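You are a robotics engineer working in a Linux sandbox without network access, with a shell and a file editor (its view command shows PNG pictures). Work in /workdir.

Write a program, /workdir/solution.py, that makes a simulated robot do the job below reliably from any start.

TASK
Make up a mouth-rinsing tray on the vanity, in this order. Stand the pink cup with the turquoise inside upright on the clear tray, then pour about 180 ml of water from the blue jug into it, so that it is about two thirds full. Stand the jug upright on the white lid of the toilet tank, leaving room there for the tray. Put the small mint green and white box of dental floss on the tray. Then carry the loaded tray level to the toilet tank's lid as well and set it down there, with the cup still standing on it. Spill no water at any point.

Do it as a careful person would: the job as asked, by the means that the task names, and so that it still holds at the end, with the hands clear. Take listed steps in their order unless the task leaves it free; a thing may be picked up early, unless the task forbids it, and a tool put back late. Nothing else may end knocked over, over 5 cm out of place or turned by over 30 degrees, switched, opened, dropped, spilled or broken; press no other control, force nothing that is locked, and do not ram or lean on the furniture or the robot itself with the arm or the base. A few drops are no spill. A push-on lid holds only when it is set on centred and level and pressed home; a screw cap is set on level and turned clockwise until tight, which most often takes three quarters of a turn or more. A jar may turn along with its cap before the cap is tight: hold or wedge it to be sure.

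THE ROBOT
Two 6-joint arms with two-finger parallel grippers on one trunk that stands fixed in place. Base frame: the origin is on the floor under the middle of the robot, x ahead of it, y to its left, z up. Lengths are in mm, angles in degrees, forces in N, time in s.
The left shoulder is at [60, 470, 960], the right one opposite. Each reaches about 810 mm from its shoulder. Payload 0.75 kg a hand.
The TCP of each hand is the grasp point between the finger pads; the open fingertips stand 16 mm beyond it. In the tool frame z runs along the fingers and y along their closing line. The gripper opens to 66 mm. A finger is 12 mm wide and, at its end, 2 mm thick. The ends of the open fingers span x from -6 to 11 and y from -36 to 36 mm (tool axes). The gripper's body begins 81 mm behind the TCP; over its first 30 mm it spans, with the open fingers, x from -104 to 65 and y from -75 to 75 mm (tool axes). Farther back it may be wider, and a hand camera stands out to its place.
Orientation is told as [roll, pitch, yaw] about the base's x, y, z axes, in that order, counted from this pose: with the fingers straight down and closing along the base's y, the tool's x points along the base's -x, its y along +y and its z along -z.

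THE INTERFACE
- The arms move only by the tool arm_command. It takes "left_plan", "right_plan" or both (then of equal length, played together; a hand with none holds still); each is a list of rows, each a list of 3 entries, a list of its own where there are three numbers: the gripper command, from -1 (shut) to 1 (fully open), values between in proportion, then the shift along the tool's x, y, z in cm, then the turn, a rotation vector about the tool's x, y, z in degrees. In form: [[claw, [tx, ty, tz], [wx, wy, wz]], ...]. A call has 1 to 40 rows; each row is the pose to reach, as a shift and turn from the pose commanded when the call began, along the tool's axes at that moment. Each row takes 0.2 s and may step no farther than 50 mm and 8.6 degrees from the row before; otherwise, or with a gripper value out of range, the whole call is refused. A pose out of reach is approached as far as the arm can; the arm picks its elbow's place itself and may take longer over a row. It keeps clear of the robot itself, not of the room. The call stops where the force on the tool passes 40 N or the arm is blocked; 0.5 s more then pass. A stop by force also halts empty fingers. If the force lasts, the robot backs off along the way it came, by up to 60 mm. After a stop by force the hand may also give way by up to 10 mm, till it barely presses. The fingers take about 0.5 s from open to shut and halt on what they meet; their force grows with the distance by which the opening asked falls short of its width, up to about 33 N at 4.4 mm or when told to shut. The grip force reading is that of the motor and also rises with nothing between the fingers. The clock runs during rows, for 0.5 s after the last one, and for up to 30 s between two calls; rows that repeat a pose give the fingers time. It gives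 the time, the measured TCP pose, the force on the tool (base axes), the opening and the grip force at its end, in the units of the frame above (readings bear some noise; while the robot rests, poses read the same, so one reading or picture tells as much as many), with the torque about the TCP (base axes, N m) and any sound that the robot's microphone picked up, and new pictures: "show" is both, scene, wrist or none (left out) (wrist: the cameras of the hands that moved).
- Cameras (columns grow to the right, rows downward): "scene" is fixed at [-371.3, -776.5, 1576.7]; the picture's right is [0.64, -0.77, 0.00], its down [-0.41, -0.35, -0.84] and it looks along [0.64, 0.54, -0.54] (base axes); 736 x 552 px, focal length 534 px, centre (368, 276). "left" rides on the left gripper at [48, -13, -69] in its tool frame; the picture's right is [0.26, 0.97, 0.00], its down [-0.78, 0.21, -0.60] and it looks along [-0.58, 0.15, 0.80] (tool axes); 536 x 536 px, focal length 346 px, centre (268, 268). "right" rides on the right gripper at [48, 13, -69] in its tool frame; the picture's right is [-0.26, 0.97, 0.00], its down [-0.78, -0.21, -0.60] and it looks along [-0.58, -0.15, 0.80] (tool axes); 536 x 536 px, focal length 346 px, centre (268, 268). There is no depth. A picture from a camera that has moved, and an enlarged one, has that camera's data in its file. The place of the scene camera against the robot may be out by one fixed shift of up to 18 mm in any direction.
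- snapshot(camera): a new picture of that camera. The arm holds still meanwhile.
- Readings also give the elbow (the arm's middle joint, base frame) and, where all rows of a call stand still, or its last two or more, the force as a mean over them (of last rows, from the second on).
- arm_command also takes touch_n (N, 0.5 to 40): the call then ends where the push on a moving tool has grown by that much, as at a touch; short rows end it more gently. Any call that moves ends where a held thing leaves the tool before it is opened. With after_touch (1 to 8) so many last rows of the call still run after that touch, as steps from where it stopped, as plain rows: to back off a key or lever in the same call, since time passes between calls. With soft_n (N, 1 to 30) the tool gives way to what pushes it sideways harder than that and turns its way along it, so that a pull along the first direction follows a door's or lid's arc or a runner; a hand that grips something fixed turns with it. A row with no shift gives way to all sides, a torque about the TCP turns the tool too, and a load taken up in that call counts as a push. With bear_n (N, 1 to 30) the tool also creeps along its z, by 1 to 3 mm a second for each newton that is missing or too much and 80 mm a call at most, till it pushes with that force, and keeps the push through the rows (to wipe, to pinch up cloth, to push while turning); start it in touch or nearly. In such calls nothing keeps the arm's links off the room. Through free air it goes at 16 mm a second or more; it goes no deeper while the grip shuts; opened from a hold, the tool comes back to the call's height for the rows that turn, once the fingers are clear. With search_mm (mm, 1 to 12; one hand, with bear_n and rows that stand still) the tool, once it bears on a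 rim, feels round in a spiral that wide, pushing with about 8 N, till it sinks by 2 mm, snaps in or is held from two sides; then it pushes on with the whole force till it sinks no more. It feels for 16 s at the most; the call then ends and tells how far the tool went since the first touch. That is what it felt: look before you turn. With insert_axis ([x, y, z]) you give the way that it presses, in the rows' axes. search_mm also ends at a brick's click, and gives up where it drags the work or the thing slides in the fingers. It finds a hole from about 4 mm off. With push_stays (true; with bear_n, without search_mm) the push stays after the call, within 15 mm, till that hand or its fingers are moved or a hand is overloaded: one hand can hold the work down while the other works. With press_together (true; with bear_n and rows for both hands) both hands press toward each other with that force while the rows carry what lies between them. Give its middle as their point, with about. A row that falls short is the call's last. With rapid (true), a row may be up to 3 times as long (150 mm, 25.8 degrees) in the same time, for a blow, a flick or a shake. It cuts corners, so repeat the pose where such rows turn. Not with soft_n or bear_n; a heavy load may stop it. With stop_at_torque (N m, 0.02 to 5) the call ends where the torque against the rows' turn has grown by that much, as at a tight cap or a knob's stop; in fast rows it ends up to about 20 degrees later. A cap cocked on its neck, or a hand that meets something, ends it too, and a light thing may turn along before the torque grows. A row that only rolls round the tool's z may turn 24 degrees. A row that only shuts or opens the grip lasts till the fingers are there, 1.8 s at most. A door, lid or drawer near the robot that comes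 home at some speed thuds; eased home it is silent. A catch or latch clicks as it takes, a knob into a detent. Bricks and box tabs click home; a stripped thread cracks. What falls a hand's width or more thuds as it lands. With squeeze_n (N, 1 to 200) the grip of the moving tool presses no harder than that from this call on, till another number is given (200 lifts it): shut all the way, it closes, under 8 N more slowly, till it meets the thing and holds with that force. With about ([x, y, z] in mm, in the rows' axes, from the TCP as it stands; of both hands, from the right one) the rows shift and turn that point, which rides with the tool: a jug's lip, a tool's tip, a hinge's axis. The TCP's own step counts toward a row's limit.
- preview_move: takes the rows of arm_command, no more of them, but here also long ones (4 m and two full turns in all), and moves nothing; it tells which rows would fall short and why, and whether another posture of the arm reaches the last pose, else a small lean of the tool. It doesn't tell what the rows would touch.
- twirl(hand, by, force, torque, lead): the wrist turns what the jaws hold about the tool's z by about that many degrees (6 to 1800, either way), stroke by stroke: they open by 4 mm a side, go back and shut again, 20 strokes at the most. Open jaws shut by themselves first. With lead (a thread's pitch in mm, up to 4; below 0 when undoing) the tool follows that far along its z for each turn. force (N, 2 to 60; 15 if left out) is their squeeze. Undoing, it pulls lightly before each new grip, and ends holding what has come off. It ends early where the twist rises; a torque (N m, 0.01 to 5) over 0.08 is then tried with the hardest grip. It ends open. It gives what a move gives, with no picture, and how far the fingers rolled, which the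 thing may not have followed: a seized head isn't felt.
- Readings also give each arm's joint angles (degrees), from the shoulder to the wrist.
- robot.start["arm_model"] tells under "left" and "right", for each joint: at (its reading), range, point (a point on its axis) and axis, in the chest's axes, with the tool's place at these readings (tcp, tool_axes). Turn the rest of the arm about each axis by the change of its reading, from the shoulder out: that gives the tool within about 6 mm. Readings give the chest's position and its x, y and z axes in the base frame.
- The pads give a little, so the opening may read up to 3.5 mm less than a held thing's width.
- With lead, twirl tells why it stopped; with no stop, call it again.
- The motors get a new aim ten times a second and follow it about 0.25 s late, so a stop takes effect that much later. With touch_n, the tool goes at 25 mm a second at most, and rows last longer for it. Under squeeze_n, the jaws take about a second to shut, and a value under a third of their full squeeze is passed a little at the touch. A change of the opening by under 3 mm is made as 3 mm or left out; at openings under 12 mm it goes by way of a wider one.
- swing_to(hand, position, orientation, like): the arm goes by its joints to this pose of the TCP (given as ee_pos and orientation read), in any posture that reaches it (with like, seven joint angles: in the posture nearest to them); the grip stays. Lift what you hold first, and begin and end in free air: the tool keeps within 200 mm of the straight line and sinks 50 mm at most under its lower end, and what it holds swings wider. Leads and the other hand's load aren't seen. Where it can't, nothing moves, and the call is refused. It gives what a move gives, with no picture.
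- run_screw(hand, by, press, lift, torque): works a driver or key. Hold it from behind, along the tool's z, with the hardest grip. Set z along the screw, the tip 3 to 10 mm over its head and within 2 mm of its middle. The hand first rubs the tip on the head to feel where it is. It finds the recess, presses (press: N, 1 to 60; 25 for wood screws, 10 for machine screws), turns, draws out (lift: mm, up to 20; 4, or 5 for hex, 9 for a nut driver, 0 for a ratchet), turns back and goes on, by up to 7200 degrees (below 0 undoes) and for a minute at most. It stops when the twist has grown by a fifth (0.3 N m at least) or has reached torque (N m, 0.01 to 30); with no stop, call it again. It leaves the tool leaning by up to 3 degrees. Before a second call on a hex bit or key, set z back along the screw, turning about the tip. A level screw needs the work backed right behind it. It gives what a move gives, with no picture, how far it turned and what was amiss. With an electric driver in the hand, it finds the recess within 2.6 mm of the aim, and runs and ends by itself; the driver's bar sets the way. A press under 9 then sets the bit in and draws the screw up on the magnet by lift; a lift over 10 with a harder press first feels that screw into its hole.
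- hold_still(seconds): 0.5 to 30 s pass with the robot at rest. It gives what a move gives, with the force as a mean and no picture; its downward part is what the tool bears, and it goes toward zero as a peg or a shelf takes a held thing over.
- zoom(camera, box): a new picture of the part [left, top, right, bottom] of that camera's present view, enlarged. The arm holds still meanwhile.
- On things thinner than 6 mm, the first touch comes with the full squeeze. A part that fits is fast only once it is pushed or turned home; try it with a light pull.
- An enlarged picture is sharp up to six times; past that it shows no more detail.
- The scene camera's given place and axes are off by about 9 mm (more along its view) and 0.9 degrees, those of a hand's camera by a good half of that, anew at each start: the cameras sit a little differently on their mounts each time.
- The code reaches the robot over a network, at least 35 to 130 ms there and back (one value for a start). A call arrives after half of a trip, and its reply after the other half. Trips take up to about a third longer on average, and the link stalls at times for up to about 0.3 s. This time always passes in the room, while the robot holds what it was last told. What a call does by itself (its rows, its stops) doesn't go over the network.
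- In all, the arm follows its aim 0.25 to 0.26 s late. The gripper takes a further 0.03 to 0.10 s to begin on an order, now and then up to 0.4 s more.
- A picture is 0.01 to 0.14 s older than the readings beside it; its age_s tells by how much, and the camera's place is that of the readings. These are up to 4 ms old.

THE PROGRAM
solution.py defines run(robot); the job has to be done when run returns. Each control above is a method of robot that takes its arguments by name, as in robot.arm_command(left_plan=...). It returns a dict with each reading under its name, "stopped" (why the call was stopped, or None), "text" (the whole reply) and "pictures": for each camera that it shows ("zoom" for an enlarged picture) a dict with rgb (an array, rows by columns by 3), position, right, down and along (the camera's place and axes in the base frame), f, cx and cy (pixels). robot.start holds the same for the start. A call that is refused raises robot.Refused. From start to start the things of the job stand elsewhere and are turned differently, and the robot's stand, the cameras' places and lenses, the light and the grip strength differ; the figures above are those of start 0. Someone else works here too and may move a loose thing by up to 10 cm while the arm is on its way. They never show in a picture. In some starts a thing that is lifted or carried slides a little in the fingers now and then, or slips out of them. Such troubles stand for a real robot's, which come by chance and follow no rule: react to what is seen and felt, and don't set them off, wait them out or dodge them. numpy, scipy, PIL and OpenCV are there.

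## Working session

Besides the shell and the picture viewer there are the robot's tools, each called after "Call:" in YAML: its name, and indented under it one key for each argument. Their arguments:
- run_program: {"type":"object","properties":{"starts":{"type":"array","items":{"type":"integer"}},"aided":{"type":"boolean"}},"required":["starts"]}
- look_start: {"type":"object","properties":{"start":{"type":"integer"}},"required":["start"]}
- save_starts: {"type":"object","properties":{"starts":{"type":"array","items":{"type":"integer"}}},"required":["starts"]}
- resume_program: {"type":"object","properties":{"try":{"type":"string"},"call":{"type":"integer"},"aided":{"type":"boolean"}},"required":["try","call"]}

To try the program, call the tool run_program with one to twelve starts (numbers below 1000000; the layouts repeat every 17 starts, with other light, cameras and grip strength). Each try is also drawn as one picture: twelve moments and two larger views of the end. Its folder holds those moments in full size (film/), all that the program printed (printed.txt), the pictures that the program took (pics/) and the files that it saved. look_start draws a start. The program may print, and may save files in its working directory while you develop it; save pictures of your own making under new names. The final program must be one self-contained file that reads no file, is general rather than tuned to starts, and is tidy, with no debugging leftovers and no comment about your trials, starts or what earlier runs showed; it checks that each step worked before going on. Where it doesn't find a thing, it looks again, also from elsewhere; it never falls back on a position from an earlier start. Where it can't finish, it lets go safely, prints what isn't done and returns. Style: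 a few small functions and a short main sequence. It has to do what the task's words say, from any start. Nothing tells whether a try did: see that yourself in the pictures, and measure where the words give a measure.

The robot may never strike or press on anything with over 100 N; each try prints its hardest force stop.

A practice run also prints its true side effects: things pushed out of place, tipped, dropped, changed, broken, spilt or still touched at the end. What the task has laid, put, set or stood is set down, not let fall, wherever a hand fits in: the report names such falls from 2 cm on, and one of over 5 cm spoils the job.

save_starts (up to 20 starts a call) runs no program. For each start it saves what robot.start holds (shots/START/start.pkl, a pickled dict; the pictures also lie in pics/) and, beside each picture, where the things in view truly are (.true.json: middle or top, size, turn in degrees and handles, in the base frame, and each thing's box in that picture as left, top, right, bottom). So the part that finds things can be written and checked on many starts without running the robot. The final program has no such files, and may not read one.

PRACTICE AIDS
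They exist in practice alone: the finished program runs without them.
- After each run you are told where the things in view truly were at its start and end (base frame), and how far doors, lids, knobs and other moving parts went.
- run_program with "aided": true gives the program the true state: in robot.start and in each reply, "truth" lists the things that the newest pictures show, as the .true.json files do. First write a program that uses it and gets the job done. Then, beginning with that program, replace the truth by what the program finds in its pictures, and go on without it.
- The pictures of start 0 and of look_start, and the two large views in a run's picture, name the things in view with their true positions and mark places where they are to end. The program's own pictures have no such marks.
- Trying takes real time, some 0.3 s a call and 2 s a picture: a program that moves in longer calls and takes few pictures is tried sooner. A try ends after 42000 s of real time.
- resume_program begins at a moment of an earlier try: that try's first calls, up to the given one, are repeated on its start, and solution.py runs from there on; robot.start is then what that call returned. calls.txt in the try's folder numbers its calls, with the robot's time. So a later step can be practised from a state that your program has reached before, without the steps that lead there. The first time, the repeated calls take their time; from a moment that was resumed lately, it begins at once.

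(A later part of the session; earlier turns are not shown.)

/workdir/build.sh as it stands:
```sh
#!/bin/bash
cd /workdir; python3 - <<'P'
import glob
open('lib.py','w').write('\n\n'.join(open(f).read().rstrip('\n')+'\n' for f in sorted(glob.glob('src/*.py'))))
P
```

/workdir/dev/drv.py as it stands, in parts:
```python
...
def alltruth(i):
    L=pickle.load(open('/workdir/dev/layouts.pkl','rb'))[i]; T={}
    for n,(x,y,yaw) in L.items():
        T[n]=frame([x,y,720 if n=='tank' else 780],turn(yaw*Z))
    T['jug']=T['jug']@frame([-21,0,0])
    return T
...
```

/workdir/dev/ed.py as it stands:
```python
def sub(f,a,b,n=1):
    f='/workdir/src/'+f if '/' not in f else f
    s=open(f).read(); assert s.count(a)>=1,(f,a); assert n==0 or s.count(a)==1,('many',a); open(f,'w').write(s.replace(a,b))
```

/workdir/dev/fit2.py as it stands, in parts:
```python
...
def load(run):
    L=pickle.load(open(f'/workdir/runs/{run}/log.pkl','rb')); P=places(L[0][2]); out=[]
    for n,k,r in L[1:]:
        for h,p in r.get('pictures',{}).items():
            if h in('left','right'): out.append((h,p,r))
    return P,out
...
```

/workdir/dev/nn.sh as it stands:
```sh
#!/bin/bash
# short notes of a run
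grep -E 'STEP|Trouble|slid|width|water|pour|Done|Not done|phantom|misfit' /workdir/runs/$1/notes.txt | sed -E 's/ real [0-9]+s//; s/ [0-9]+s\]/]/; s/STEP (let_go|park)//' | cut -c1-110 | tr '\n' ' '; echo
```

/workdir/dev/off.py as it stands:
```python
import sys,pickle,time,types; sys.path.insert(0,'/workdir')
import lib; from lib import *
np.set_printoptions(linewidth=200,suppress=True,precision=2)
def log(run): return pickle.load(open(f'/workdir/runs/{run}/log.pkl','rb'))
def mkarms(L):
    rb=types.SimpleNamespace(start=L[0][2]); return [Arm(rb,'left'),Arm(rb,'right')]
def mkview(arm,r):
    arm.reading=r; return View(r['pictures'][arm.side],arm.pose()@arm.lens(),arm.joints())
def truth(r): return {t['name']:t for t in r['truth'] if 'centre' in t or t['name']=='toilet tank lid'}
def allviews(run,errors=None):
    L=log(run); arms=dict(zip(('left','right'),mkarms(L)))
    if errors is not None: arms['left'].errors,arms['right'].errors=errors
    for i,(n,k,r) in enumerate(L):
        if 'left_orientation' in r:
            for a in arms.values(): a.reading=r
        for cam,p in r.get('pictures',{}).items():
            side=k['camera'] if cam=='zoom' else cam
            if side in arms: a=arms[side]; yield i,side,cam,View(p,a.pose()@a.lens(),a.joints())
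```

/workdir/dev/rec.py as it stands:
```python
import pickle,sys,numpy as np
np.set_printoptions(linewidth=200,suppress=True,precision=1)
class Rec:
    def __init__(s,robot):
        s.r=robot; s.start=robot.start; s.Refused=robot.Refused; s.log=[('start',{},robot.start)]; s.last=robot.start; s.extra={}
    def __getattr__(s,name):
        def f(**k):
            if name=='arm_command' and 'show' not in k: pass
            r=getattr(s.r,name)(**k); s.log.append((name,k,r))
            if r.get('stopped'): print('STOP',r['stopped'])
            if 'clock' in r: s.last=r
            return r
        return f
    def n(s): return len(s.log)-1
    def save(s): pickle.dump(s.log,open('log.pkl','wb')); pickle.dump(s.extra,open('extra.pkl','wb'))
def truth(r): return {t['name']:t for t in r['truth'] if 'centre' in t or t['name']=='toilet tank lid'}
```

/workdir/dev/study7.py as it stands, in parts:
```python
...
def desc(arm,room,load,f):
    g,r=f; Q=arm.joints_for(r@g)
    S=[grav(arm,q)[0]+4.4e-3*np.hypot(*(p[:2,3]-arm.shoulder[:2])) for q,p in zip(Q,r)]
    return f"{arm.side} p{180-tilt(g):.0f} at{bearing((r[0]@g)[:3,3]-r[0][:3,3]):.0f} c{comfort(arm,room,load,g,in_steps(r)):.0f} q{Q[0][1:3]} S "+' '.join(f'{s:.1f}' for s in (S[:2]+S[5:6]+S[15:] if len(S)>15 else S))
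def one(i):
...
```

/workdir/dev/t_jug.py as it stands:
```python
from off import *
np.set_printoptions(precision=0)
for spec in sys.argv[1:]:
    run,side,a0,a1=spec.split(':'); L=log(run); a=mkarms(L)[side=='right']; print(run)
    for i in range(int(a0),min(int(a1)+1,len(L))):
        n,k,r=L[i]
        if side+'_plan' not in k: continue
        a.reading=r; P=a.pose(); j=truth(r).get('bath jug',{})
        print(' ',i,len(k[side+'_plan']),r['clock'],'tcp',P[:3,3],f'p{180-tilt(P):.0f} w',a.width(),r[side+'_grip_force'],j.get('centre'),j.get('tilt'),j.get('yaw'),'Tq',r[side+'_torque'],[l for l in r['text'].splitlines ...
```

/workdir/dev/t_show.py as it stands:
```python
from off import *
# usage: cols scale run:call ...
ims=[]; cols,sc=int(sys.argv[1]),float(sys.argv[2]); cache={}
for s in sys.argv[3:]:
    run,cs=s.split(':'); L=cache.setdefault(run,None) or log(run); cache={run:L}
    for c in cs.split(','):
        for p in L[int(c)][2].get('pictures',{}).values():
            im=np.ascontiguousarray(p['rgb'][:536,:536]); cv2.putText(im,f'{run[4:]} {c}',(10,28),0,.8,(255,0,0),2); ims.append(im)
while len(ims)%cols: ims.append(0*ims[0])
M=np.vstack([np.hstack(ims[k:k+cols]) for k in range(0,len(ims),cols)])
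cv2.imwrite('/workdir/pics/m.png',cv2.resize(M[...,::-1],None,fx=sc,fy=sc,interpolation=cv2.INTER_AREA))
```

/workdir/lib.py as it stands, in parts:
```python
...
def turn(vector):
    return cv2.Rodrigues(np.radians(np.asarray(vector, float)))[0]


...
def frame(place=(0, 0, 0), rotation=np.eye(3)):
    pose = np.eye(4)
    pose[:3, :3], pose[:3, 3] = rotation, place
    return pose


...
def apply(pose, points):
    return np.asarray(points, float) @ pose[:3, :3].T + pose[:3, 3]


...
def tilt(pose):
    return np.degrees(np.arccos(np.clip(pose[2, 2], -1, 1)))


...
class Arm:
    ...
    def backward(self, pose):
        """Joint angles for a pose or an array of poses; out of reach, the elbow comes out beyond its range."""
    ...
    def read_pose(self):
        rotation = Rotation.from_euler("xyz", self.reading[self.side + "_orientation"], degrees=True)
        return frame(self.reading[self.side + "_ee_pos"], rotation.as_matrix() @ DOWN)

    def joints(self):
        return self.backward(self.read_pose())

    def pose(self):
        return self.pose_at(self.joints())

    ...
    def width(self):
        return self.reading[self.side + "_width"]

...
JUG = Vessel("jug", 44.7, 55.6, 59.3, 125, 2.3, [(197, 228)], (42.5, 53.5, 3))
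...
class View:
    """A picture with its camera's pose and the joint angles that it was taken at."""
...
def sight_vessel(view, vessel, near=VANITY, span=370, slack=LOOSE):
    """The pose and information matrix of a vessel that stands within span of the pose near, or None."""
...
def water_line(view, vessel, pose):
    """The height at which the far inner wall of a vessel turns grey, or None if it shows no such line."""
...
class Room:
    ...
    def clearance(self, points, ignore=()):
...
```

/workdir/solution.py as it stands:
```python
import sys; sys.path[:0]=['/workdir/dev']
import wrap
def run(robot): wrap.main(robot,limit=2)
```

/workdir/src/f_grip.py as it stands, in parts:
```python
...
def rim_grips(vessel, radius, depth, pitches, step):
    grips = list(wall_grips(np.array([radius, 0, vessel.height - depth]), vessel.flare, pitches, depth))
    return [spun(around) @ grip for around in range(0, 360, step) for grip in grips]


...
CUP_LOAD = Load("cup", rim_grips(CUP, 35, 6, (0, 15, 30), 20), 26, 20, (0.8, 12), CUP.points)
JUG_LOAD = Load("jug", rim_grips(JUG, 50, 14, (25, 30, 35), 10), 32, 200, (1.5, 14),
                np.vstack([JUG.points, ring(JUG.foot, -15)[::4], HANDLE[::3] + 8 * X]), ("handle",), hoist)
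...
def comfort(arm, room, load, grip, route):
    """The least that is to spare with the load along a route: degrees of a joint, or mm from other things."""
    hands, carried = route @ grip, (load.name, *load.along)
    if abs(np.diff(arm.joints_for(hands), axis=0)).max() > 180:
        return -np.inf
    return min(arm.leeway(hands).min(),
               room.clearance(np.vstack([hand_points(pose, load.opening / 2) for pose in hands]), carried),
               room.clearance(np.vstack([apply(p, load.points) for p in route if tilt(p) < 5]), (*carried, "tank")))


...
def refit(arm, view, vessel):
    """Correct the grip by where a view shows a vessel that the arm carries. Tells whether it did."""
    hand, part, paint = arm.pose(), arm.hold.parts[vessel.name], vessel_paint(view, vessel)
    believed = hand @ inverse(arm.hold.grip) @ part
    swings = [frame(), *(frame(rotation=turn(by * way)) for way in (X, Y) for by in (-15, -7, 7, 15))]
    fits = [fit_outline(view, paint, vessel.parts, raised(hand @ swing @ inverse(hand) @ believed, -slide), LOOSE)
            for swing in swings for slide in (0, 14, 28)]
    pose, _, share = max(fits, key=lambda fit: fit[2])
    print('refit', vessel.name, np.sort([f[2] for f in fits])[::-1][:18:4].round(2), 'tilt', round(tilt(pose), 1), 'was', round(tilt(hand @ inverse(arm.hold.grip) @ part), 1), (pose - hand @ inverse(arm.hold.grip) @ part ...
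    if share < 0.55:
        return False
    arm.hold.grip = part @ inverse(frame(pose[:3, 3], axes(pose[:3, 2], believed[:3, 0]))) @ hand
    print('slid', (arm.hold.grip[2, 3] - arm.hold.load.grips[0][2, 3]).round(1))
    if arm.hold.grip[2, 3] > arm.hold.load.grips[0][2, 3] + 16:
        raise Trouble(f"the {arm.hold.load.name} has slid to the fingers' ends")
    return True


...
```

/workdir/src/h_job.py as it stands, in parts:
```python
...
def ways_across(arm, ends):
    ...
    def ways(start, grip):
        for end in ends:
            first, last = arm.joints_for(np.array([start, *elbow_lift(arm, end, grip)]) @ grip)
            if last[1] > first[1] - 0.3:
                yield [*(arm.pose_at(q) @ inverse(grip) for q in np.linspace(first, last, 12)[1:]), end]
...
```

View /workdir/runs/025_start15/film.png

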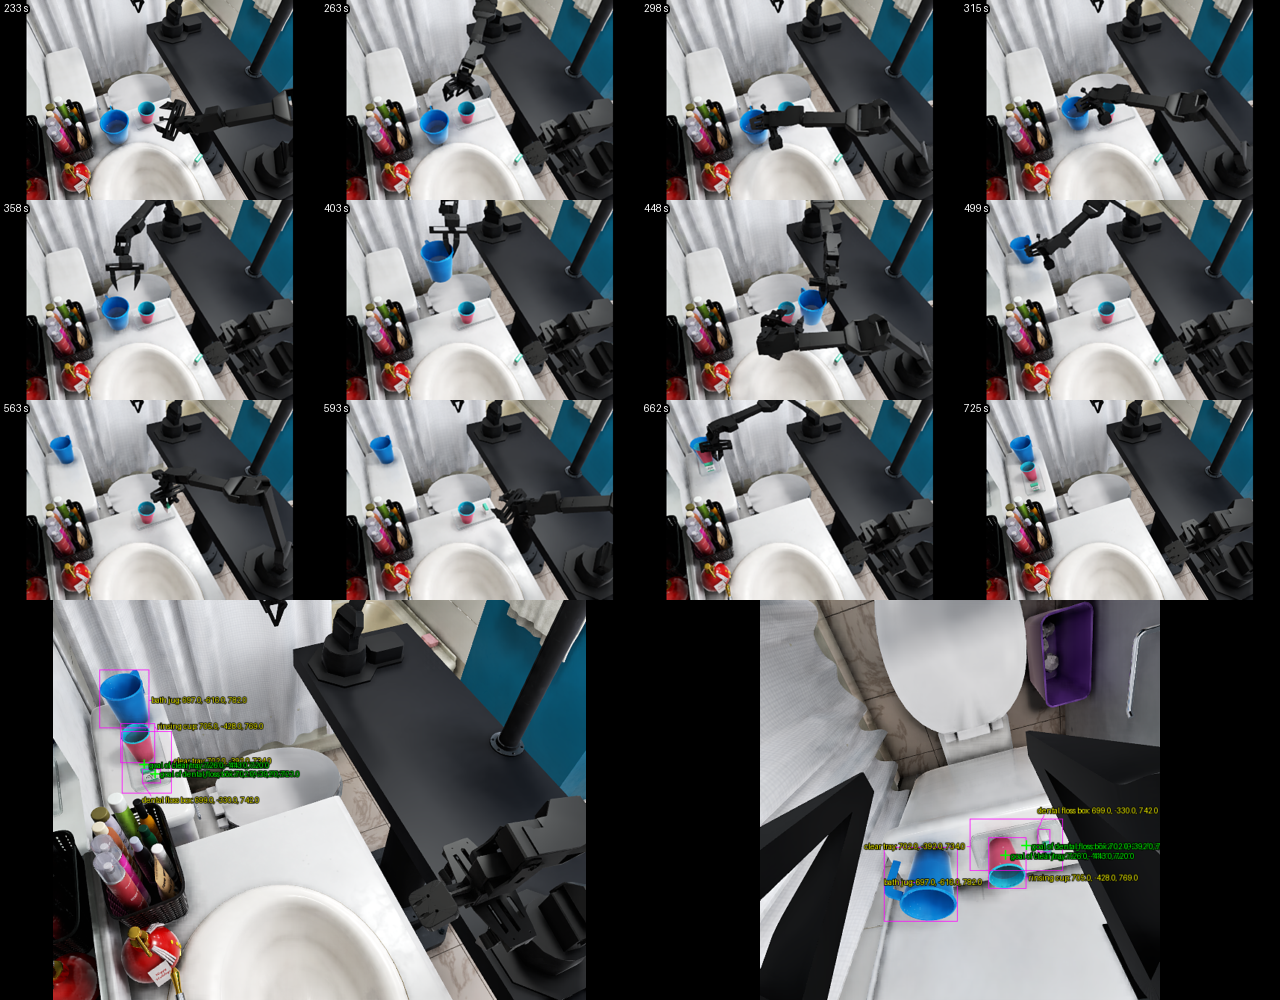

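```bash
cd /workdir/dev && cat > t_slip2.py <<'P'
from off import *
np.set_printoptions(precision=0)
for run in sys.argv[1:]:
    L=log(run); arms=mkarms(L); out={}
    for i,(n,k,r) in enumerate(L):
        if n!='arm_command': continue
        a=arms['right_plan' in k]; a.reading=r; T=truth(r) if 'truth' in r else {}
        if k[a.side+'_plan'][-1][0]>-1: continue
        P=a.pose(); c={m:np.linalg.norm(np.array(T[m]['centre'])-P[:3,3])-d for m,d in(('bath jug',40),('rinsing cup',20),('dental floss box',0),('clear tray',40)) if m in T and 'centre' in T[m]}
        if not c: continue
        m=min(c,key=c.get); loc=(np.array(T[m]['centre'])-P[:3,3])@P[:3,:3]
        out.setdefault((m[:8],a.side[0]),[]).append(f"{i}:{loc[2]:.0f}/{a.width()}")
    for k,v in out.items(): print(run,k,' '.join(v))
P
python3 t_slip2.py 021_start15 025_start15 021_start13 021_start7 | cut -c1-420; python3 t_jug.py 025_start15:right:74:84 | cut -c1-110
```

```text
021_start15 ('rinsing ', 'l') 55:40/3.4 56:40/3.4 64:41/3.4 65:40/3.4 66:40/3.4 67:41/3.4 68:40/3.4 69:41/3.4 70:41/3.4 71:41/3.4 72:41/3.4
021_start15 ('bath jug', 'l') 96:43/5.6 97:44/5.6 98:42/5.6 99:43/5.6 100:43/5.6 101:43/5.6 102:43/5.6 103:43/5.6 104:43/5.6 105:43/5.6
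021_start15 ('bath jug', 'r') 122:31/5.6 123:41/4.8 124:41/4.8 125:41/4.8 126:41/4.8
025_start15 ('bath jug', 'l') 16:49/5.8 17:49/5.8 18:52/5.8 19:52/5.8 20:52/5.8 21:52/5.8 22:52/5.8 23:52/5.8 24:52/5.8 25:52/5.8
025_start15 ('bath jug', 'r') 43:26/5.6 44:26/5.6 45:31/5.6 46:28/5.6 47:27/5.6 51:28/5.6 54:28/5.6 56:34/4.4 58:34/4.4 60:35/4.4 62:35/4.4 64:35/4.4 65:35/4.4 66:35/4.4 67:35/4.4 68:35/4.4 69:34/4.4 70:34/4.4 71:39/3.6 76:39/3.6 77:48/2.4 78:53/2.4 79:51/2.4 80:52/2.4 81:49/2.4 82:48/2.4
025_start15 ('dental f', 'l') 100:13/17.2 101:13/17.2 108:22/17.2 109:22/17.2 110:21/17.2 111:21/17.2 112:22/17.2 113:22/17.2 114:21/17.2 115:21/17.2
025_start15 ('clear tr', 'r') 136:17/2.0 137:16/2.0 140:16/2.0 143:16/2.0 145:23/2.2 146:23/2.2 147:22/2.2 148:22/2.0 149:22/2.0 150:21/2.0 151:21/2.0 152:21/2.0
021_start13 ('rinsing ', 'l') 57:41/2.0 58:40/2.0 66:40/2.0 67:40/2.0 68:41/2.0 69:41/2.0 70:41/2.0 71:41/2.0 72:41/2.0 73:41/2.1 74:40/2.0
021_start13 ('bath jug', 'r') 96:38/5.9 97:44/5.6 98:49/5.6 99:50/5.2 100:49/4.2 101:51/3.2 104:50/3.2 106:53/3.0 108:55/3.0 110:55/3.0 112:55/3.0 114:55/3.0 115:55/3.0 116:55/3.0 117:55/3.0 118:53/2.9 119:50/2.9 122:56/2.5 123:56/2.5 124:56/2.5 125:57/2.5 126:56/2.5 127:55/2.5 128:55/2.5 129:56/2.5
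021_start13 ('dental f', 'l') 146:13/17.2 147:16/17.2 155:15/17.2 156:15/17.2 157:15/17.2 158:15/17.2 159:15/17.2 160:15/17.2 161:15/17.2 162:14/17.2
021_start13 ('clear tr', 'r') 184:20/2.1 185:20/2.1 188:19/2.1 191:20/2.1 193:23/2.1 194:23/2.1 195:23/2.1 196:24/2.1 197:23/2.1 198:24/2.1 199:24/2.1
021_start7 ('rinsing ', 'l') 56:40/3.8 57:40/3.8 63:42/3.5 64:42/3.5 65:43/3.5 66:43/3.5 67:42/3.5 68:42/3.5 69:42/3.8 70:43/3.8 71:42/3.8
021_start7 ('bath jug', 'r') 93:33/6.1 94:40/5.8 95:44/5.1 96:43/5.1 97:43/4.8 98:43/4.8 101:43/4.8 103:43/4.2 105:41/3.8 107:41/3.8 109:42/3.8 111:41/3.8 112:41/3.5 113:38/3.5 116:41/3.5 117:41/3.5 118:42/3.5 119:42/3.5 120:42/3.5 121:41/3.5 122:41/3.5 123:40/3.5 124:41/3.5
021_start7 ('dental f', 'l') 141:14/17.3 142:13/17.3 150:14/17.3 151:14/17.3 152:14/17.3 153:15/17.3 154:15/17.3 155:14/17.3 156:14/17.3 157:14/17.3 158:14/17.3
021_start7 ('clear tr', 'r') 179:19/2.2 180:18/2.2 183:19/2.2 186:19/2.2 188:23/2.2 189:24/2.2 190:23/2.2 191:23/2.2 192:22/2.2 193:22/2.2 194:23/2.2
025_start15
  76 40 463.9 tcp [ 456. -187. 1014.] p27 w 3.6 32.8 [489.0, -240.0, 968.0] 1 -102.0 Tq [0.02, 0.07, -0.02] []
  77 40 472.5 tcp [ 650. -554. 1046.] p25 w 2.4 33.3 [666.0, -617.0, 990.0] 4 -124.0 Tq [0.1, 0.47, 0.09] []
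  78 5 474.1 tcp [ 672. -557. 1001.] p25 w 2.4 32.9 [689.0, -621.0, 940.0] 4 -124.0 Tq [0.07, 0.44, 0.07] []
  79 27 480.4 tcp [ 676. -549.  851.] p26 w 2.4 32.9 [696.0, -616.0, 792.0] 5 -122.0 Tq [0.16, 0.04, 0.03] []
  80 4 481.8 tcp [ 674. -551.  843.] p26 w 2.4 33.5 [693.0, -619.0, 784.0] 4 -123.0 Tq [0.05, 0.65, 0.08] []
  81 4 483.2 tcp [ 676. -549.  841.] p27 w 2.4 32.7 [694.0, -618.0, 784.0] 3 -124.0 Tq [-0.05, 0.61, 0.03] []
  82 1 484.0 tcp [ 676. -547.  842.] p28 w 2.4 32.7 [694.0, -616.0, 784.0] 3 -123.0 Tq [-0.29, 0.01, -0.08] []
  83 5 485.8 tcp [ 676. -547.  841.] p27 w 32.4 0.0 [697.0, -616.0, 782.0] 0 -124.0 Tq [0.03, 0.35, 0.15] []
  84 10 488.5 tcp [ 643. -557.  895.] p27 w 32.4 0.1 [697.0, -616.0, 782.0] 0 -124.0 Tq [-0.09, -0.35, -0.15] 
```

```bash
cd /workdir/dev && python3 - <<'P'
import sys,re; sys.path.insert(0,'/workdir/dev')
from ed import sub
sub('f_grip.py','''rim_grips(JUG, 50, 14, (25, 30, 35), 10), 32, 200''','''rim_grips(JUG, 49.5, 19, (25, 30, 35), 10), 36, 200''')
sub('f_grip.py','''grips[0][2, 3] + 16:''','''grips[0][2, 3] + 13:''')
P
cd .. && ./build.sh && cd dev && python3 study7.py 1 2 4 7 8 10 12 13 14 15 | cut -c1-250;  sed -i 's/limit=2/limit=3/' ../solution.py
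```

```text
1 | right p30 at-86 c11 q[41.27 65.67] S 11.0 11.2 10.0 9.8 9.8 7.9 7.9 8.4 9.1 9.6 10.1 | stow p30 c11 t0 q[40.34 79.94] t4
2 | right p25 at150 c11 q[41.34 63.95] S 11.0 11.2 10.4 9.7 9.7 9.3 9.4 8.7 8.4 8.4 8.5 | stow p25 c11 t0 q[41.78 75.43] t8
4 | right p35 at135 c8 q[45.82 59.04] S 11.6 11.7 10.7 9.8 9.7 10.7 10.8 10.2 9.9 9.9 10.0 | stow p35 c11 t0 q[41.48 79.81] t6
7 | right p35 at-74 c4 q[47.73 55.41] S 11.7 11.8 10.5 9.7 9.7 8.7 8.7 9.1 9.9 10.4 10.9 | stow p35 c11 t0 q[46.04 70.88] t4
8 | right p25 at156 c11 q[36.97 71.9 ] S 10.6 10.8 10.0 9.7 9.7 9.1 9.2 9.1 9.2 9.4 9.7 | stow p25 c11 t0 q[41.78 75.43] t9
10 | right p25 at150 c11 q[40.62 65.27] S 11.0 11.1 10.3 9.7 9.7 9.4 9.5 8.9 8.7 8.7 8.9 | stow p25 c11 t0 q[41.96 75.1 ] t7
12 | FETCH left p35 at64 c7 q[46.54 57.67] S 11.7 11.8 11.9 12.0 12.1 12.2 12.2 12.1 12.0 11.9 11.7 11.6 11.6 11.5 | to [496.   3.] hb 140 | right p30 at161 c11 q[41.37 65.49] S 11.1 11.2 10.4 9.8 9.8 9.8 9.9 9.7 9.8 10.0 10.3 | stow p30 c3 t0 q[47.7
13 | right p35 at-74 c5 q[47.66 55.56] S 11.7 11.8 10.5 9.7 9.7 8.7 8.8 9.0 9.5 10.0 10.5 | stow p35 c11 t0 q[49.74 63.61] t2
14 | FETCH left p25 at165 c14 q[40.2  66.04] S 10.8 10.9 10.9 10.9 10.9 11.0 11.0 11.0 11.0 11.0 11.0 11.1 11.1 11.0 | to [491.   3.] hb 114 | right p30 at165 c11 q[40.61 66.89] S 11.0 11.2 10.3 9.8 9.8 10.0 10.1 9.9 10.0 10.2 10.4 | stow p30 c11 t0 
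15 | FETCH left p35 at70 c14 q[40.44 69.09] S 11.1 11.2 11.3 11.3 11.3 11.4 11.4 11.5 11.5 11.5 11.6 11.6 11.6 11.5 | to [541.   3.] hb -94 | right p35 at155 c6 q[46.93 56.92] S 11.7 11.8 10.8 9.7 9.6 10.3 10.4 10.3 10.4 10.7 10.9 | stow p35 c11 t0 q
```

Call:
run_program:
  starts: [29,31,25,28]
  aided: true

```text
start 29: the program crashed; ended at 330 s after 100 calls; force stops 0; side effects: nail remover bottle tipped; bath jug tipped; spilled 61 ml or g; black basket was pushed out of place; nail remover bottle was pushed out of place; bath jug is still touched; picture: runs/026_start29/film.png
truly, at the start (base frame, mm): rinsing cup middle [310.0, 140.0, 825.0], turned -90.0 degrees; clear tray top [333.0, 20.0, 783.0], turned -180.0 degrees; bath jug middle [550.0, 30.0, 843.0], turned 180.0 degrees; toilet tank lid top [726.0, -443.0, 720.0], turned -90.0 degrees; dental floss box middle [300.0, 325.0, 798.0], turned -62.0 degrees; clear tray middle [333.0, 20.0, 794.0], turned -180.0 degrees; floss box lid middle [300.0, 325.0, 822.0], turned to -0.0 degrees (shut 0.0, open 140.0)
truly, at the end (base frame, mm): rinsing cup middle [367.0, 25.0, 829.0], turned -76.0 degrees; bath jug middle [566.0, 42.0, 886.0], turned 58.0 degrees; toilet tank lid top [726.0, -443.0, 720.0], turned -90.0 degrees; dental floss box middle [300.0, 325.0, 798.0], turned -62.0 degrees; clear tray middle [333.0, 20.0, 794.0], turned -180.0 degrees; serum bottle cap middle [676.0, 38.0, 947.0], turned -66.0 degrees; tea tree oil bottle cap middle [670.0, -7.0, 924.0], turned -68.0 degrees; argan oil bottle cap middle [679.0, -48.0, 941.0], turned -69.0 degrees; face wash tube middle [619.0, 107.0, 869.0], turned -71.0 degrees; body mist can button middle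 [694.0, 87.0, 1010.0], slid to -0.0 (shut 0.0, open 3.0); body mist can cap middle [694.0, 87.0, 1007.0], turned -90.0 degrees; serum bottle middle [676.0, 38.0, 870.0], turned -66.0 degrees; tea tree oil bottle middle [670.0, -7.0, 856.0], turned -68.0 degrees; hair oil bottle cap middle [719.0, 40.0, 999.0], turned -84.0 degrees; body mist can middle [695.0, 86.0, 893.0], turned -90.0 degrees; body mist can button middle [684.0, 130.0, 1012.0], slid to -0.0 (shut 0.0, open 3.0)
truly, parts that move: floss box lid turns from 0 (shut) to 140 (open) degrees: -0 at the start, -0 to -0 on the way, -0 at the end; soap dispenser pump slides from 0 (shut) to 14 (open) mm: -0 at the start, -0 to -0 on the way, -0 at the end; basin cold tap turns from 0 (shut) to 80 (open) degrees: 0 at the start, 0 to 0 on the way, 0 at the end; body mist can button slides from 0 (shut) to 3 (open) mm: -0 at the start, -0 to -0 on the way, -0 at the end; pop-up drain rod slides from 0 (shut) to 30 (open) mm: -0 at the start, -0 to -0 on the way, -0 at the end; basin stopper slides from 0 (shut) to 10 (open) mm: 0 at the start, 0 to 0 on the way, 0 at the end; flush lever turns from 0 (shut) to 35 (open) degrees: -0 at the start, -0 to -0 on the way, -0 at the end
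STOP stopped in row 34 (left hand): the arm was blocked (hand on something outside); the commanded pose is now the measured one
[100 330s] Trouble: the left arm was stopped: stopped in row 34 (left hand): the arm was blocked (hand on something outside); the commanded pose is now the measured one
[100 330s] Trouble: no way to carry the jug
[100 330s] Trouble: no way to carry the jug
Traceback (most recent call last):
  File "solution.py", line 3, in run
    def run(robot): wrap.main(robot,limit=3)
                    ~~~~~~~~~^^^^^^^^^^^^^^^
  File "/workdir/dev/wrap.py", line 45, in main
    try: lib.run(rb)
         ~~~~~~~^^^^
  File "/workdir/runs/026_start29/lib.py", line 1452, in run
    in_order = attempt(robot, undone(room)[0][0] if in_order else recover, room)
  File "/workdir/dev/wrap.py", line 37, in tried
    if fails[0]>=limit: raise SystemError('dev limit')
                        ^^^^^^^^^^^^^^^^^^^^^^^^^^^^^^
SystemError: dev limit

start 31: the program ran to its end; ended at 717 s after 243 calls; force stops 0; side effects: none; picture: runs/026_start31/film.png
truly, at the start (base frame, mm): rinsing cup middle [260.0, 140.0, 825.0], turned -90.0 degrees; clear tray top [330.0, 30.0, 783.0], turned 0.0 degrees; bath jug middle [516.0, 70.0, 843.0], turned 94.0 degrees; toilet tank lid top [676.0, -443.0, 720.0], turned -90.0 degrees; dental floss box middle [275.0, 263.0, 798.0], turned -180.0 degrees; clear tray middle [330.0, 30.0, 794.0], turned 0.0 degrees; floss box lid middle [275.0, 263.0, 822.0], turned to -0.0 degrees (shut 0.0, open 140.0); argan oil bottle cap middle [666.0, -58.0, 941.0], turned -90.0 degrees; nail remover bottle cap middle [656.0, 31.0, 906.0], turned -90.0 degrees; aloe gel bottle cap middle [702.0, -69.0, 967.0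], turned -90.0 degrees; tea tree oil bottle cap middle [670.0, -14.0, 924.0], turned -90.0 degrees; serum bottle cap middle [687.0, 29.0, 947.0], turned -90.0 degrees; argan oil bottle middle [666.0, -58.0, 872.0], turned -90.0 degrees; face wash tube middle [663.0, 92.0, 869.0], turned -98.0 degrees; nail remover bottle middle [656.0, 31.0, 847.0], turned -90.0 degrees; body mist can cap middle [726.0, 105.0, 1011.0], turned -110.0 degrees
truly, at the end (base frame, mm): rinsing cup middle [655.0, -428.0, 769.0], turned 103.0 degrees; clear tray top [653.0, -390.0, 723.0], turned -90.0 degrees; bath jug middle [661.0, -583.0, 782.0], turned 60.0 degrees; toilet tank lid top [676.0, -443.0, 720.0], turned -90.0 degrees; dental floss box middle [650.0, -330.0, 742.0], turned -2.0 degrees; clear tray middle [653.0, -390.0, 734.0], turned -90.0 degrees
truly, parts that move: floss box lid turns from 0 (shut) to 140 (open) degrees: -0 at the start, -0 to -0 on the way, -0 at the end; body mist can button slides from 0 (shut) to 3 (open) mm: -0 at the start, -0 to -0 on the way, -0 at the end; basin cold tap turns from 0 (shut) to 80 (open) degrees: 0 at the start, 0 to 0 on the way, 0 at the end; soap dispenser pump slides from 0 (shut) to 14 (open) mm: -0 at the start, -0 to -0 on the way, -0 at the end; pop-up drain rod slides from 0 (shut) to 30 (open) mm: -0 at the start, -0 to -0 on the way, -0 at the end; basin hot tap turns from 0 (shut) to 80 (open) degrees: 0 at the start, 0 to 0 on the way, 0 at the end; basin stopper slides from 0 (shut) to 10 (open) mm: 0 at the start, 0 to 0 on the way, 0 at the end; flush lever turns from 0 (shut) to 35 (open) degrees: -0 at the start, -0 to -0 on the way, -0 at the end
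[243 717s] Done, with 177 ml in the cup.

start 25: the program ran to its end; ended at 639 s after 217 calls; force stops 0; side effects: none; picture: runs/026_start25/film.png
truly, at the start (base frame, mm): rinsing cup middle [330.0, 97.0, 825.0], turned -97.0 degrees; clear tray top [330.0, -20.0, 783.0], turned 0.0 degrees; bath jug middle [517.0, -41.0, 843.0], turned 93.0 degrees; toilet tank lid top [676.0, -493.0, 720.0], turned -90.0 degrees; dental floss box middle [296.0, 201.0, 798.0], turned 143.0 degrees; clear tray middle [330.0, -20.0, 794.0], turned 0.0 degrees; floss box lid middle [296.0, 201.0, 822.0], turned to -0.0 degrees (shut 0.0, open 140.0); argan oil bottle cap middle [666.0, -108.0, 941.0], turned -90.0 degrees; aloe gel bottle cap middle [702.0, -119.0, 967.0], turned -90.0 degrees; tea tree oil bottle cap middle [670.0, -64.0, 924.0], turned -90.0 degrees; argan oil bottle middle [666.0, -108.0, 872.0], turned -90.0 degrees; nail remover bottle cap middle [656.0, -19.0, 906.0], turned -90.0 degrees; serum bottle cap middle [687.0, -21.0, 947.0], turned -90.0 degrees; aloe gel bottle middle [702.0, -119.0, 880.0], turned -90.0 degrees; micellar water bottle cap middle [735.0, -94.0, 975.0], turned -90.0 degrees; tea tree oil bottle middle [670.0, -64.0, 856.0], turned -90.0 degrees
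truly, at the end (base frame, mm): rinsing cup middle [654.0, -480.0, 769.0], turned -166.0 degrees; clear tray top [653.0, -441.0, 723.0], turned -90.0 degrees; bath jug middle [666.0, -640.0, 782.0], turned 35.0 degrees; toilet tank lid top [676.0, -493.0, 720.0], turned -90.0 degrees; dental floss box middle [650.0, -379.0, 742.0], turned 0.0 degrees; clear tray middle [653.0, -441.0, 734.0], turned -90.0 degrees
truly, parts that move: floss box lid turns from 0 (shut) to 140 (open) degrees: -0 at the start, -0 to -0 on the way, -0 at the end; body mist can button slides from 0 (shut) to 3 (open) mm: -0 at the start, -0 to -0 on the way, -0 at the end; basin cold tap turns from 0 (shut) to 80 (open) degrees: 0 at the start, 0 to 0 on the way, 0 at the end; soap dispenser pump slides from 0 (shut) to 14 (open) mm: -0 at the start, -0 to -0 on the way, -0 at the end; basin stopper slides from 0 (shut) to 10 (open) mm: 0 at the start, 0 to 0 on the way, 0 at the end; flush lever turns from 0 (shut) to 35 (open) degrees: -0 at the start, -0 to -0 on the way, -0 at the end
[217 639s] Done, with 184 ml in the cup.

start 28: the program ran to its end; ended at 677 s after 240 calls; force stops 0; side effects: none; picture: runs/026_start28/film.png
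truly, at the start (base frame, mm): rinsing cup middle [262.0, 183.0, 825.0], turned 6.0 degrees; clear tray top [330.0, 30.0, 783.0], turned 0.0 degrees; bath jug middle [500.0, 30.0, 843.0], turned 180.0 degrees; toilet tank lid top [676.0, -443.0, 720.0], turned -90.0 degrees; dental floss box middle [371.0, 142.0, 798.0], turned 49.0 degrees; clear tray middle [330.0, 30.0, 794.0], turned 0.0 degrees; floss box lid middle [371.0, 142.0, 822.0], turned to -0.0 degrees (shut 0.0, open 140.0); argan oil bottle cap middle [666.0, -58.0, 941.0], turned -90.0 degrees; nail remover bottle cap middle [656.0, 31.0, 906.0], turned -90.0 degrees; tea tree oil bottle cap middle [670.0, -14.0, 924.0], turned -90.0 degrees; serum bottle cap middle [687.0, 28.0, 947.0], turned -90.0 degrees
truly, at the end (base frame, mm): rinsing cup middle [656.0, -435.0, 769.0], turned 158.0 degrees; clear tray top [652.0, -394.0, 723.0], turned -91.0 degrees; bath jug middle [672.0, -585.0, 782.0], turned 86.0 degrees; toilet tank lid top [676.0, -443.0, 720.0], turned -90.0 degrees; dental floss box middle [651.0, -334.0, 742.0], turned 0.0 degrees; clear tray middle [652.0, -394.0, 734.0], turned -91.0 degrees; shower curtain middle [369.0, -876.0, 1088.0], its own corners [[792.0, -858.0, 190.0], [-205.0, -849.0, 197.0], [-88.0, -941.0, 1987.0], [763.0, -946.0, 1988.0]], 4% lying open
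truly, parts that move: floss box lid turns from 0 (shut) to 140 (open) degrees: -0 at the start, -0 to -0 on the way, -0 at the end; body mist can button slides from 0 (shut) to 3 (open) mm: -0 at the start, -0 to -0 on the way, -0 at the end; basin cold tap turns from 0 (shut) to 80 (open) degrees: 0 at the start, 0 to 0 on the way, 0 at the end; soap dispenser pump slides from 0 (shut) to 14 (open) mm: -0 at the start, -0 to -0 on the way, -0 at the end; flush lever turns from 0 (shut) to 35 (open) degrees: -0 at the start, -0 to -0 on the way, -0 at the end; basin stopper slides from 0 (shut) to 10 (open) mm: 0 at the start, 0 to 0 on the way, 0 at the end
[240 677s] Done, with 190 ml in the cup.
```

```bash
cd /workdir/dev && for s in 29 31 25 28; do ./nn.sh 026_start$s; done; python3 - <<'P'
from off import *
np.set_printoptions(precision=0)
L=log('026_start29'); a=mkarms(L)[0]; aim=a.read_pose()
for i in range(1,len(L)):
    n,k,r=L[i]
    if n!='arm_command' or 'left_plan' not in k: continue
    a.reading=r; aims=[aim@frame(np.array(t)*10,turn(w)) for c,t,w in k['left_plan']]
    aim=a.read_pose() if r['stopped'] else aims[-1]
    if i>=97: print(i,len(aims),*a.backward(np.array(aims))[::max(1,len(aims)//3)],'got',a.joints(),truth(r).get('bath jug',{}).get('centre'))
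P
```

```text
[0] STEP get_bearings [30] misfit 2.547655965522573 [30] STEP look_around [48] STEP stand_cup [54] width 2.1 [79] STEP fill_cup [96] width 5.7 [100] Trouble: the left arm was stopped: stopped in row 34 (left hand): the arm was blocked (hand on something [100] STEP recover [100] Trouble: no way to carry the jug [100] STEP recover [100] Trouble: no way to carry the jug 
[0] STEP get_bearings [30] misfit 2.4664745601538125 [30] STEP look_around [49] STEP stand_cup [55] width 2.2 [78] STEP fill_cup [93] width 6.8 [106] STEP fill_cup [120] width 5.4 [126] slid 0.3 [132] slid 0.0 [134] slid 1.2 [136] slid 0.4 [138] slid 0.8 [140] slid 0.6 [141] pour {'cup': 0.0, 'jug': np.float64(358.80404989516137)} 52.35079514954451 70.57191934949967 [144] water 176.72360944841134 [144] STEP stow_jug [146] slid 0.1 [166] STEP add_floss [174] width 17.3 [199] STEP carry_tray [213] width 2.2 [216] slid -7.1 [219] slid -4.3 [242]  [242]  [242]  [242]  [243] Done, with 177 ml in the cup. 
[0] STEP get_bearings [30] misfit 2.467945420931047 [30] STEP look_around [49] STEP stand_cup [55] width 2.2 [79] STEP fill_cup [95] width 3.4 [101] slid -3.7 [107] slid -0.0 [109] slid 0.3 [111] slid 0.5 [113] slid -0.5 [115] slid -0.5 [119] pour {'cup': 0.0, 'jug': np.float64(355.25239539602296)} 52.5751281752695 70.84109898112862 [122] water 183.70041513552624 [122] STEP stow_jug [124] slid -0.6 [143] STEP add_floss [151] width 17.4 [174] STEP carry_tray [187] width 2.2 [190] slid -7.3 [193] slid -4.9 [215]  [215]  [215]  [215]  [217] Done, with 184 ml in the cup. 
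[0] STEP get_bearings [32] misfit 2.045565548007183 [32] STEP look_around [51] STEP stand_cup [58] width 3.0 [82] STEP fill_cup [96] width 7.2 [102] slid -3.9 [108] slid -1.3 [110] slid -1.4 [112] slid -2.1 [114] slid -2.5 [116] slid -2.5 [121] pour {'cup': 0.0, 'jug': np.float64(353.47909408041386)} 52.68690945620247 70.97623264267106 [124] water 154.7610616495789 [124] STEP fill_cup [130] slid 1.0 [132] slid 0.3 [134] slid 0.1 [136] slid -0.5 [138] slid -0.9 [144] pour {'cup': np.float64(154.7610616495789), 'jug': np.float64(198.71803243083497)} 62.89677586225805 70. [147] water 189.89078962803634 [147] STEP stow_jug [149] slid -0.0 [169] STEP add_floss [176] width 17.5 [198] STEP carry_tray [211] width 2.3 [214] slid -6.6 [217] slid -3.4 [239]  [239]  [239]  [239]  [240] Done, with 190 ml in the cup. 
97 10 [  39.   47.   53.  -14.   46. -154.] [  39.   47.   50.  -14.   49. -155.] [  39.   47.   47.  -13.   52. -156.] [  39.   48.   46.  -13.   53. -156.] got [  39.   49.   46.  -13.   53. -156.] [556.0, 28.0, 871.0]
98 40 [  39.   47.   46.  -13.   53. -154.] [  39.   47.   46.  -10.   53. -123.] [ 39.  47.  46.  -8.  54. -92.] [ 39.  47.  45.  -5.  54. -61.] got [ 40.  49.  45.  -4.  55. -62.] [626.0, -5.0, 932.0]
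99 40 [ 39.  47.  45.  -5.  55. -58.] [ 39.  47.  45.  -2.  55. -27.] [39. 47. 45.  1. 55.  4.] [39. 47. 45.  4. 56. 35.] got [39. 49. 45.  4. 56. 33.] [612.0, 71.0, 861.0]
100 40 [39. 48. 45.  4. 56. 38.] [39. 48. 45.  7. 56. 66.] [39. 48. 45. 10. 57. 97.] [ 39.  48.  45.  13.  57. 128.] got [39. 47. 43. 10. 57. 97.] [566.0, 42.0, 886.0]
```

```bash
cd /workdir/dev && python3 - <<'P'
import sys,re; sys.path.insert(0,'/workdir/dev')
from ed import sub
sub('h_job.py','''if last[1] > first[1] - 0.3:''','''if last[1] > first[1] - 0.3 and abs(last - first).max() < 60:''')
sub('f_grip.py','''               room.clearance(np.vstack([apply(p, load.points) for p in route if tilt(p) < 5]), (*carried, "tank")))''',
'''               room.clearance(np.vstack([apply(p, load.points) for p in route if tilt(p) < 5]), (*carried, "tank")),
               room.clearance(np.vstack([apply(p, load.points) for p in route]), (*carried, "tank", "cup")))''')
sub('/workdir/dev/study7.py','''f"{arm.side} p{''','''f"{arm.side} t{max(tilt(p) for p in r[:14]):.0f} p{''')
P
cd .. && ./build.sh && cd dev && python3 study7.py 12 14 15 | cut -c1-290; grep -E 'refit|level' ../runs/026_start28/notes.txt | cut -c1-120; python3 t_jug.py 026_start28:right:107:124 026_start25:right:112:122 | cut -c1-100
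```

```text
12 | FETCH left t3 p35 at59 c7 q[47.53 55.79] S 11.7 11.8 11.8 11.8 11.8 11.8 11.7 11.7 11.7 11.7 11.7 11.7 11.7 11.6 | to [496.   3.] hb 140 | right t0 p30 at171 c11 q[41.6  65.06] S 11.1 11.2 10.4 9.8 9.7 9.0 9.2 9.4 9.9 10.3 10.6 | stow p30 c4 t0 q[47.52 66.02] t14
14 | FETCH left t1 p25 at165 c14 q[40.2  66.04] S 10.8 10.9 10.9 10.9 10.9 11.0 11.0 11.0 11.0 11.0 11.0 11.1 11.1 11.0 | to [491.   3.] hb 114 | right t0 p25 at167 c10 q[42.48 61.83] S 11.1 11.3 10.5 9.7 9.6 9.4 9.5 9.7 10.1 10.5 10.9 | stow p25 c11 t0 q[39.45 79.89] t28
15 | FETCH left t0 p35 at70 c14 q[40.44 69.09] S 11.1 11.2 11.3 11.3 11.3 11.4 11.4 11.5 11.5 11.5 11.6 11.6 11.6 11.5 | to [541.   3.] hb -94 | right t0 p35 at155 c6 q[46.93 56.92] S 11.7 11.8 10.8 9.7 9.6 10.3 10.4 10.3 10.4 10.7 10.9 | stow p35 c11 t0 q[46.33 70.32] t10
[90 301s] level jug 58.5 0.149 0.014
[90 301s] level jug 59.0 0.15 0.019
[90 301s] level jug 58.25 0.145 0.013
[102 346s] refit jug [1.  0.9 0.9 0.5 0.5] tilt 2.4 was 1.3 [6.7 1.3 4.1] w 6.1
[108 364s] refit jug [0.9 0.9 0.9 0.9 0.9] tilt 1.3 was 1.1 [ 0.   0.3 -2.7] w 6.1
[110 368s] refit jug [1. 1. 1. 1. 1.] tilt 27.5 was 27.6 [0.1 0.  0.3] w 6.1
[112 371s] refit jug [1.  1.  1.  0.9 0.9] tilt 39.9 was 40.2 [0.8 0.9 0.9] w 6.1
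[114 374s] refit jug [0.9 0.9 0.9 0.9 0.9] tilt 46.4 was 46.5 [0.1 0.4 0.4] w 6.1
[116 375s] refit jug [0.9 0.9 0.9 0.9 0.9] tilt 46.8 was 46.7 [ 0.  -0.3  0.3] w 6.1
[124 388s] level cup 62.5 0.135 0.031
[130 402s] refit jug [0.9 0.9 0.9 0.9 0.9] tilt 0.6 was 0.4 [-1.4  2.5 -2.9] w 5.7
[132 407s] refit jug [1.  1.  0.9 0.9 0.5] tilt 38.3 was 38.2 [-1.4  1.4 -0.9] w 5.7
[134 410s] refit jug [0.9 0.9 0.9 0.9 0.9] tilt 50.1 was 50.3 [-0.7  0.3 -0.1] w 5.7
[136 412s] refit jug [0.9 0.9 0.9 0.9 0.9] tilt 57.0 was 57.0 [-0.3  0.7  0. ] w 5.7
[138 413s] refit jug [0.9 0.9 0.9 0.9 0.9] tilt 57.0 was 57.1 [-0.3  0.3  0.3] w 5.7
[147 426s] level cup 72.75 0.114 0.027
[149 429s] refit jug [1. 1. 1. 1. 1.] tilt 0.8 was 0.8 [ 2.5 -2.  -1. ] w 5.7
[214 605s] refit cup [1. 1. 1. 1. 1.] tilt 0.9 was 1.0 [1.1 0.4 8.1] w 2.3
[217 609s] refit cup [1. 1. 1. 1. 1.] tilt 0.5 was 0.5 [-0.2 -0.6 -3.2] w 2.3
026_start28
  107 1 363.9 tcp [444. -98. 922.] p32 w 6.1 32.6 [403.0, -60.0, 878.0] 1 -179.0 Tq [-0.43, 0.17, -0
  109 17 368.3 tcp [422. -55. 983.] p45 w 6.1 33.0 [396.0, -39.0, 913.0] 27 -178.0 Tq [0.33, 0.06, 0
  111 10 371.4 tcp [412. -37. 976.] p51 w 6.1 33.4 [393.0, -36.0, 900.0] 40 -175.0 Tq [0.3, 0.15, 0.
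  113 7 373.9 tcp [409. -34. 976.] p56 w 6.1 32.9 [393.0, -40.0, 899.0] 46 -172.0 Tq [0.26, 0.14, 0.
  115 1 375.0 tcp [407. -33. 975.] p56 w 6.1 32.6 [392.0, -39.0, 898.0] 47 -172.0 Tq [0.28, 0.19, 0.
  117 1 376.1 tcp [407. -33. 977.] p57 w 6.1 33.0 [392.0, -39.0, 899.0] 47 -172.0 Tq [0.33, 0.14, 0.
  118 1 376.9 tcp [407. -32. 974.] p56 w 6.1 33.6 [392.0, -38.0, 896.0] 46 -172.0 Tq [-0.23, 0.1, -0
  119 1 377.7 tcp [408. -32. 973.] p56 w 6.1 33.1 [392.0, -39.0, 896.0] 46 -171.0 Tq [0.04, -0.11, 0
  120 1 378.4 tcp [408. -32. 973.] p56 w 6.1 33.1 [393.0, -39.0, 896.0] 46 -172.0 Tq [0.02, -0.16, 0
  121 1 379.2 tcp [408. -32. 974.] p56 w 6.1 32.9 [392.0, -39.0, 897.0] 46 -172.0 Tq [0.23, -0.12, 0
  122 18 383.4 tcp [411. -38. 974.] p51 w 6.1 32.7 [391.0, -36.0, 899.0] 39 -175.0 Tq [-0.33, -0.13,
  123 21 388.1 tcp [ 446. -102.  931.] p33 w 5.7 33.4 [405.0, -63.0, 886.0] 0 180.0 Tq [-0.51, 0.15,
026_start25
  112 7 359.6 tcp [286.   2. 964.] p58 w 3.4 32.8 [300.0, 35.0, 918.0] 47 96.0 Tq [-0.24, -0.34, -0.
  114 1 360.9 tcp [284.   2. 964.] p58 w 3.4 33.0 [299.0, 35.0, 918.0] 47 96.0 Tq [-0.03, 0.29, 0.2]
  116 1 362.0 tcp [285.   2. 971.] p58 w 3.4 32.6 [301.0, 36.0, 926.0] 46 96.0 Tq [-0.25, 0.14, 0.38
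  117 1 362.8 tcp [282.   1. 969.] p58 w 3.4 33.2 [298.0, 34.0, 923.0] 46 96.0 Tq [0.03, 0.01, -0.26
  118 1 363.6 tcp [281.   0. 963.] p58 w 3.4 32.9 [296.0, 34.0, 917.0] 47 96.0 Tq [-0.04, -0.18, -0.
  119 1 364.4 tcp [284.   1. 965.] p58 w 3.4 32.8 [298.0, 34.0, 919.0] 47 96.0 Tq [0.03, -0.12, -0.3
  120 18 368.6 tcp [278.   4. 960.] p52 w 3.1 33.3 [297.0, 34.0, 913.0] 39 100.0 Tq [-0.04, 0.27, 0.
  121 21 373.4 tcp [224.  36. 931.] p24 w 3.1 32.6 [268.0, 49.0, 891.0] 0 107.0 Tq [-0.14, 0.24, 0.0
```

```bash
cd /workdir/dev && grep -h 'level jug' ../runs/*/notes.txt | awk '{print $5}' | sort -n | uniq -c | tr '\n' ';'; echo; cat drv.py | head -30; python3 - <<'P'
from drv import *
import types,lib,os
lib.print=lambda *a:None
for i in sorted(map(int,os.listdir('/workdir/shots'))):
    st=pickle.load(open(f'/workdir/shots/{i}/start.pkl','rb')); T=alltruth(i); out=[]
    for cam in('left','right','scene'):
        p=st['pictures'][cam]; v=View(p,frame(p['position'],np.c_[p['right'],p['down'],p['along']]))
        f=sight_vessel(v,JUG,T['jug'],40)
        if f: out.append(f"{cam[0]}{water_line(v,JUG,f[0])}")
    print(i,*out,end=' | ')
P
```

```text
      4 58.25;     17 58.5;     23 58.75;     21 59.0;     12 59.25;      8 59.5;      4 59.75;      1 60.0;
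import sys,os,pickle,time
sys.path[:0]=['/workdir','/workdir/dev']
from lib import *
from rec import *
def start_no(): return int(os.getcwd().split('start')[-1].split('_')[0])
def calibrated(rb):
    room=Room(rb); left,right=arms=[room.left,room.right]
    T=alltruth(start_no()%17)
    for n in('cup','jug','tray','floss'): room.at[n]=T[n]
    f=f'/workdir/dev/state/err{start_no()}.pkl'
    if os.path.exists(f):
        left.errors,right.errors=pickle.load(open(f,'rb'))
    else:
        pts=np.vstack([apply(T[k.name],np.vstack(k.parts)[::9]) for k in(CUP,JUG)])
        views={}
        for a,o in((left,right),(right,left)):
            park(o,room); views[a.side]=survey(a,room,pts)
        print('misfit',calibrate(arms,views))
        pickle.dump([a.errors for a in arms],open(f,'wb'))
    rb.extra['errors']=[a.errors for a in arms]
    return left,right,room
def alltruth(i):
    L=pickle.load(open('/workdir/dev/layouts.pkl','rb'))[i]; T={}
    for n,(x,y,yaw) in L.items():
        T[n]=frame([x,y,720 if n=='tank' else 780],turn(yaw*Z))
    T['jug']=T['jug']@frame([-21,0,0])
    return T
def tpose(t):
    c=np.array([*t['centre'][:2],t['foot_top_z'][0]])
    if t['name']=='bath jug': c=c-21*heading(t['yaw'])
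0 l58.0 sNone | 1 l56.25 s58.75 | 2 l57.75 s59.0 | 3 l57.75 s60.0 | 4 l58.0 s59.0 | 5 l58.0 rNone s58.5 | 6 l58.25 r58.0 s59.0 | 7 l58.25 s59.25 | 8 lNone rNone s59.5 | 9 l57.25 s59.75 | 10 l58.0 sNone | 11 l58.0 s59.0 | 12 l58.5 s59.5 | 13 l58.5 rNone | 14 l58.5 rNone s59.5 | 15 l58.25 rNone s59.75 | 16 l58.25 rNone s56.75 | Traceback (most recent call last):
  File "<stdin>", line 5, in <module>
  File "/workdir/dev/drv.py", line 23, in alltruth
    L=pickle.load(open('/workdir/dev/layouts.pkl','rb'))[i]; T={}
      ~~~~~~~~~~~~~~~~~~~~~~~~~~~~~~~~~~~~~~~~~~~~~~~~~~^^^
KeyError: 17
```

```bash
cd /workdir/dev && python3 - <<'P'
from drv import *
import types,lib,os
lib.print=lambda *a:None
for i in sorted(map(int,os.listdir('/workdir/shots')))[17:]:
    st=pickle.load(open(f'/workdir/shots/{i}/start.pkl','rb')); T=alltruth(i%17); out=[]
    for cam in('left','right','scene'):
        p=st['pictures'][cam]; v=View(p,frame(p['position'],np.c_[p['right'],p['down'],p['along']]))
        f=sight_vessel(v,JUG,T['jug'],40)
        if f: out.append(f"{cam[0]}{water_line(v,JUG,f[0])}")
    print(i,*out,end=' | ')
P
python3 t_show.py 3 0.8 026_start28:124,147 026_start25:122
```

```text
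17 l58.5 s59.0 | 18 l58.75 rNone s59.25 | 19 lNone s59.75 | 20 l53.5 s58.5 | 21 l58.25 s59.0 | 22 l54.75 s59.0 | 36 l56.25 s59.5 | 53 l58.0 s60.25 | 70 l58.25 s59.5 | 87 l58.25 s58.75 | 1002 l58.5 s59.5 | 2019 l58.0 rNone s59.0 | 3036 l58.25 rNone s59.0 | 4053 l58.25 r57.5 s59.25 | 5070 l58.5 s59.25 | 6087 l58.25 r58.25 s58.75 | 
```

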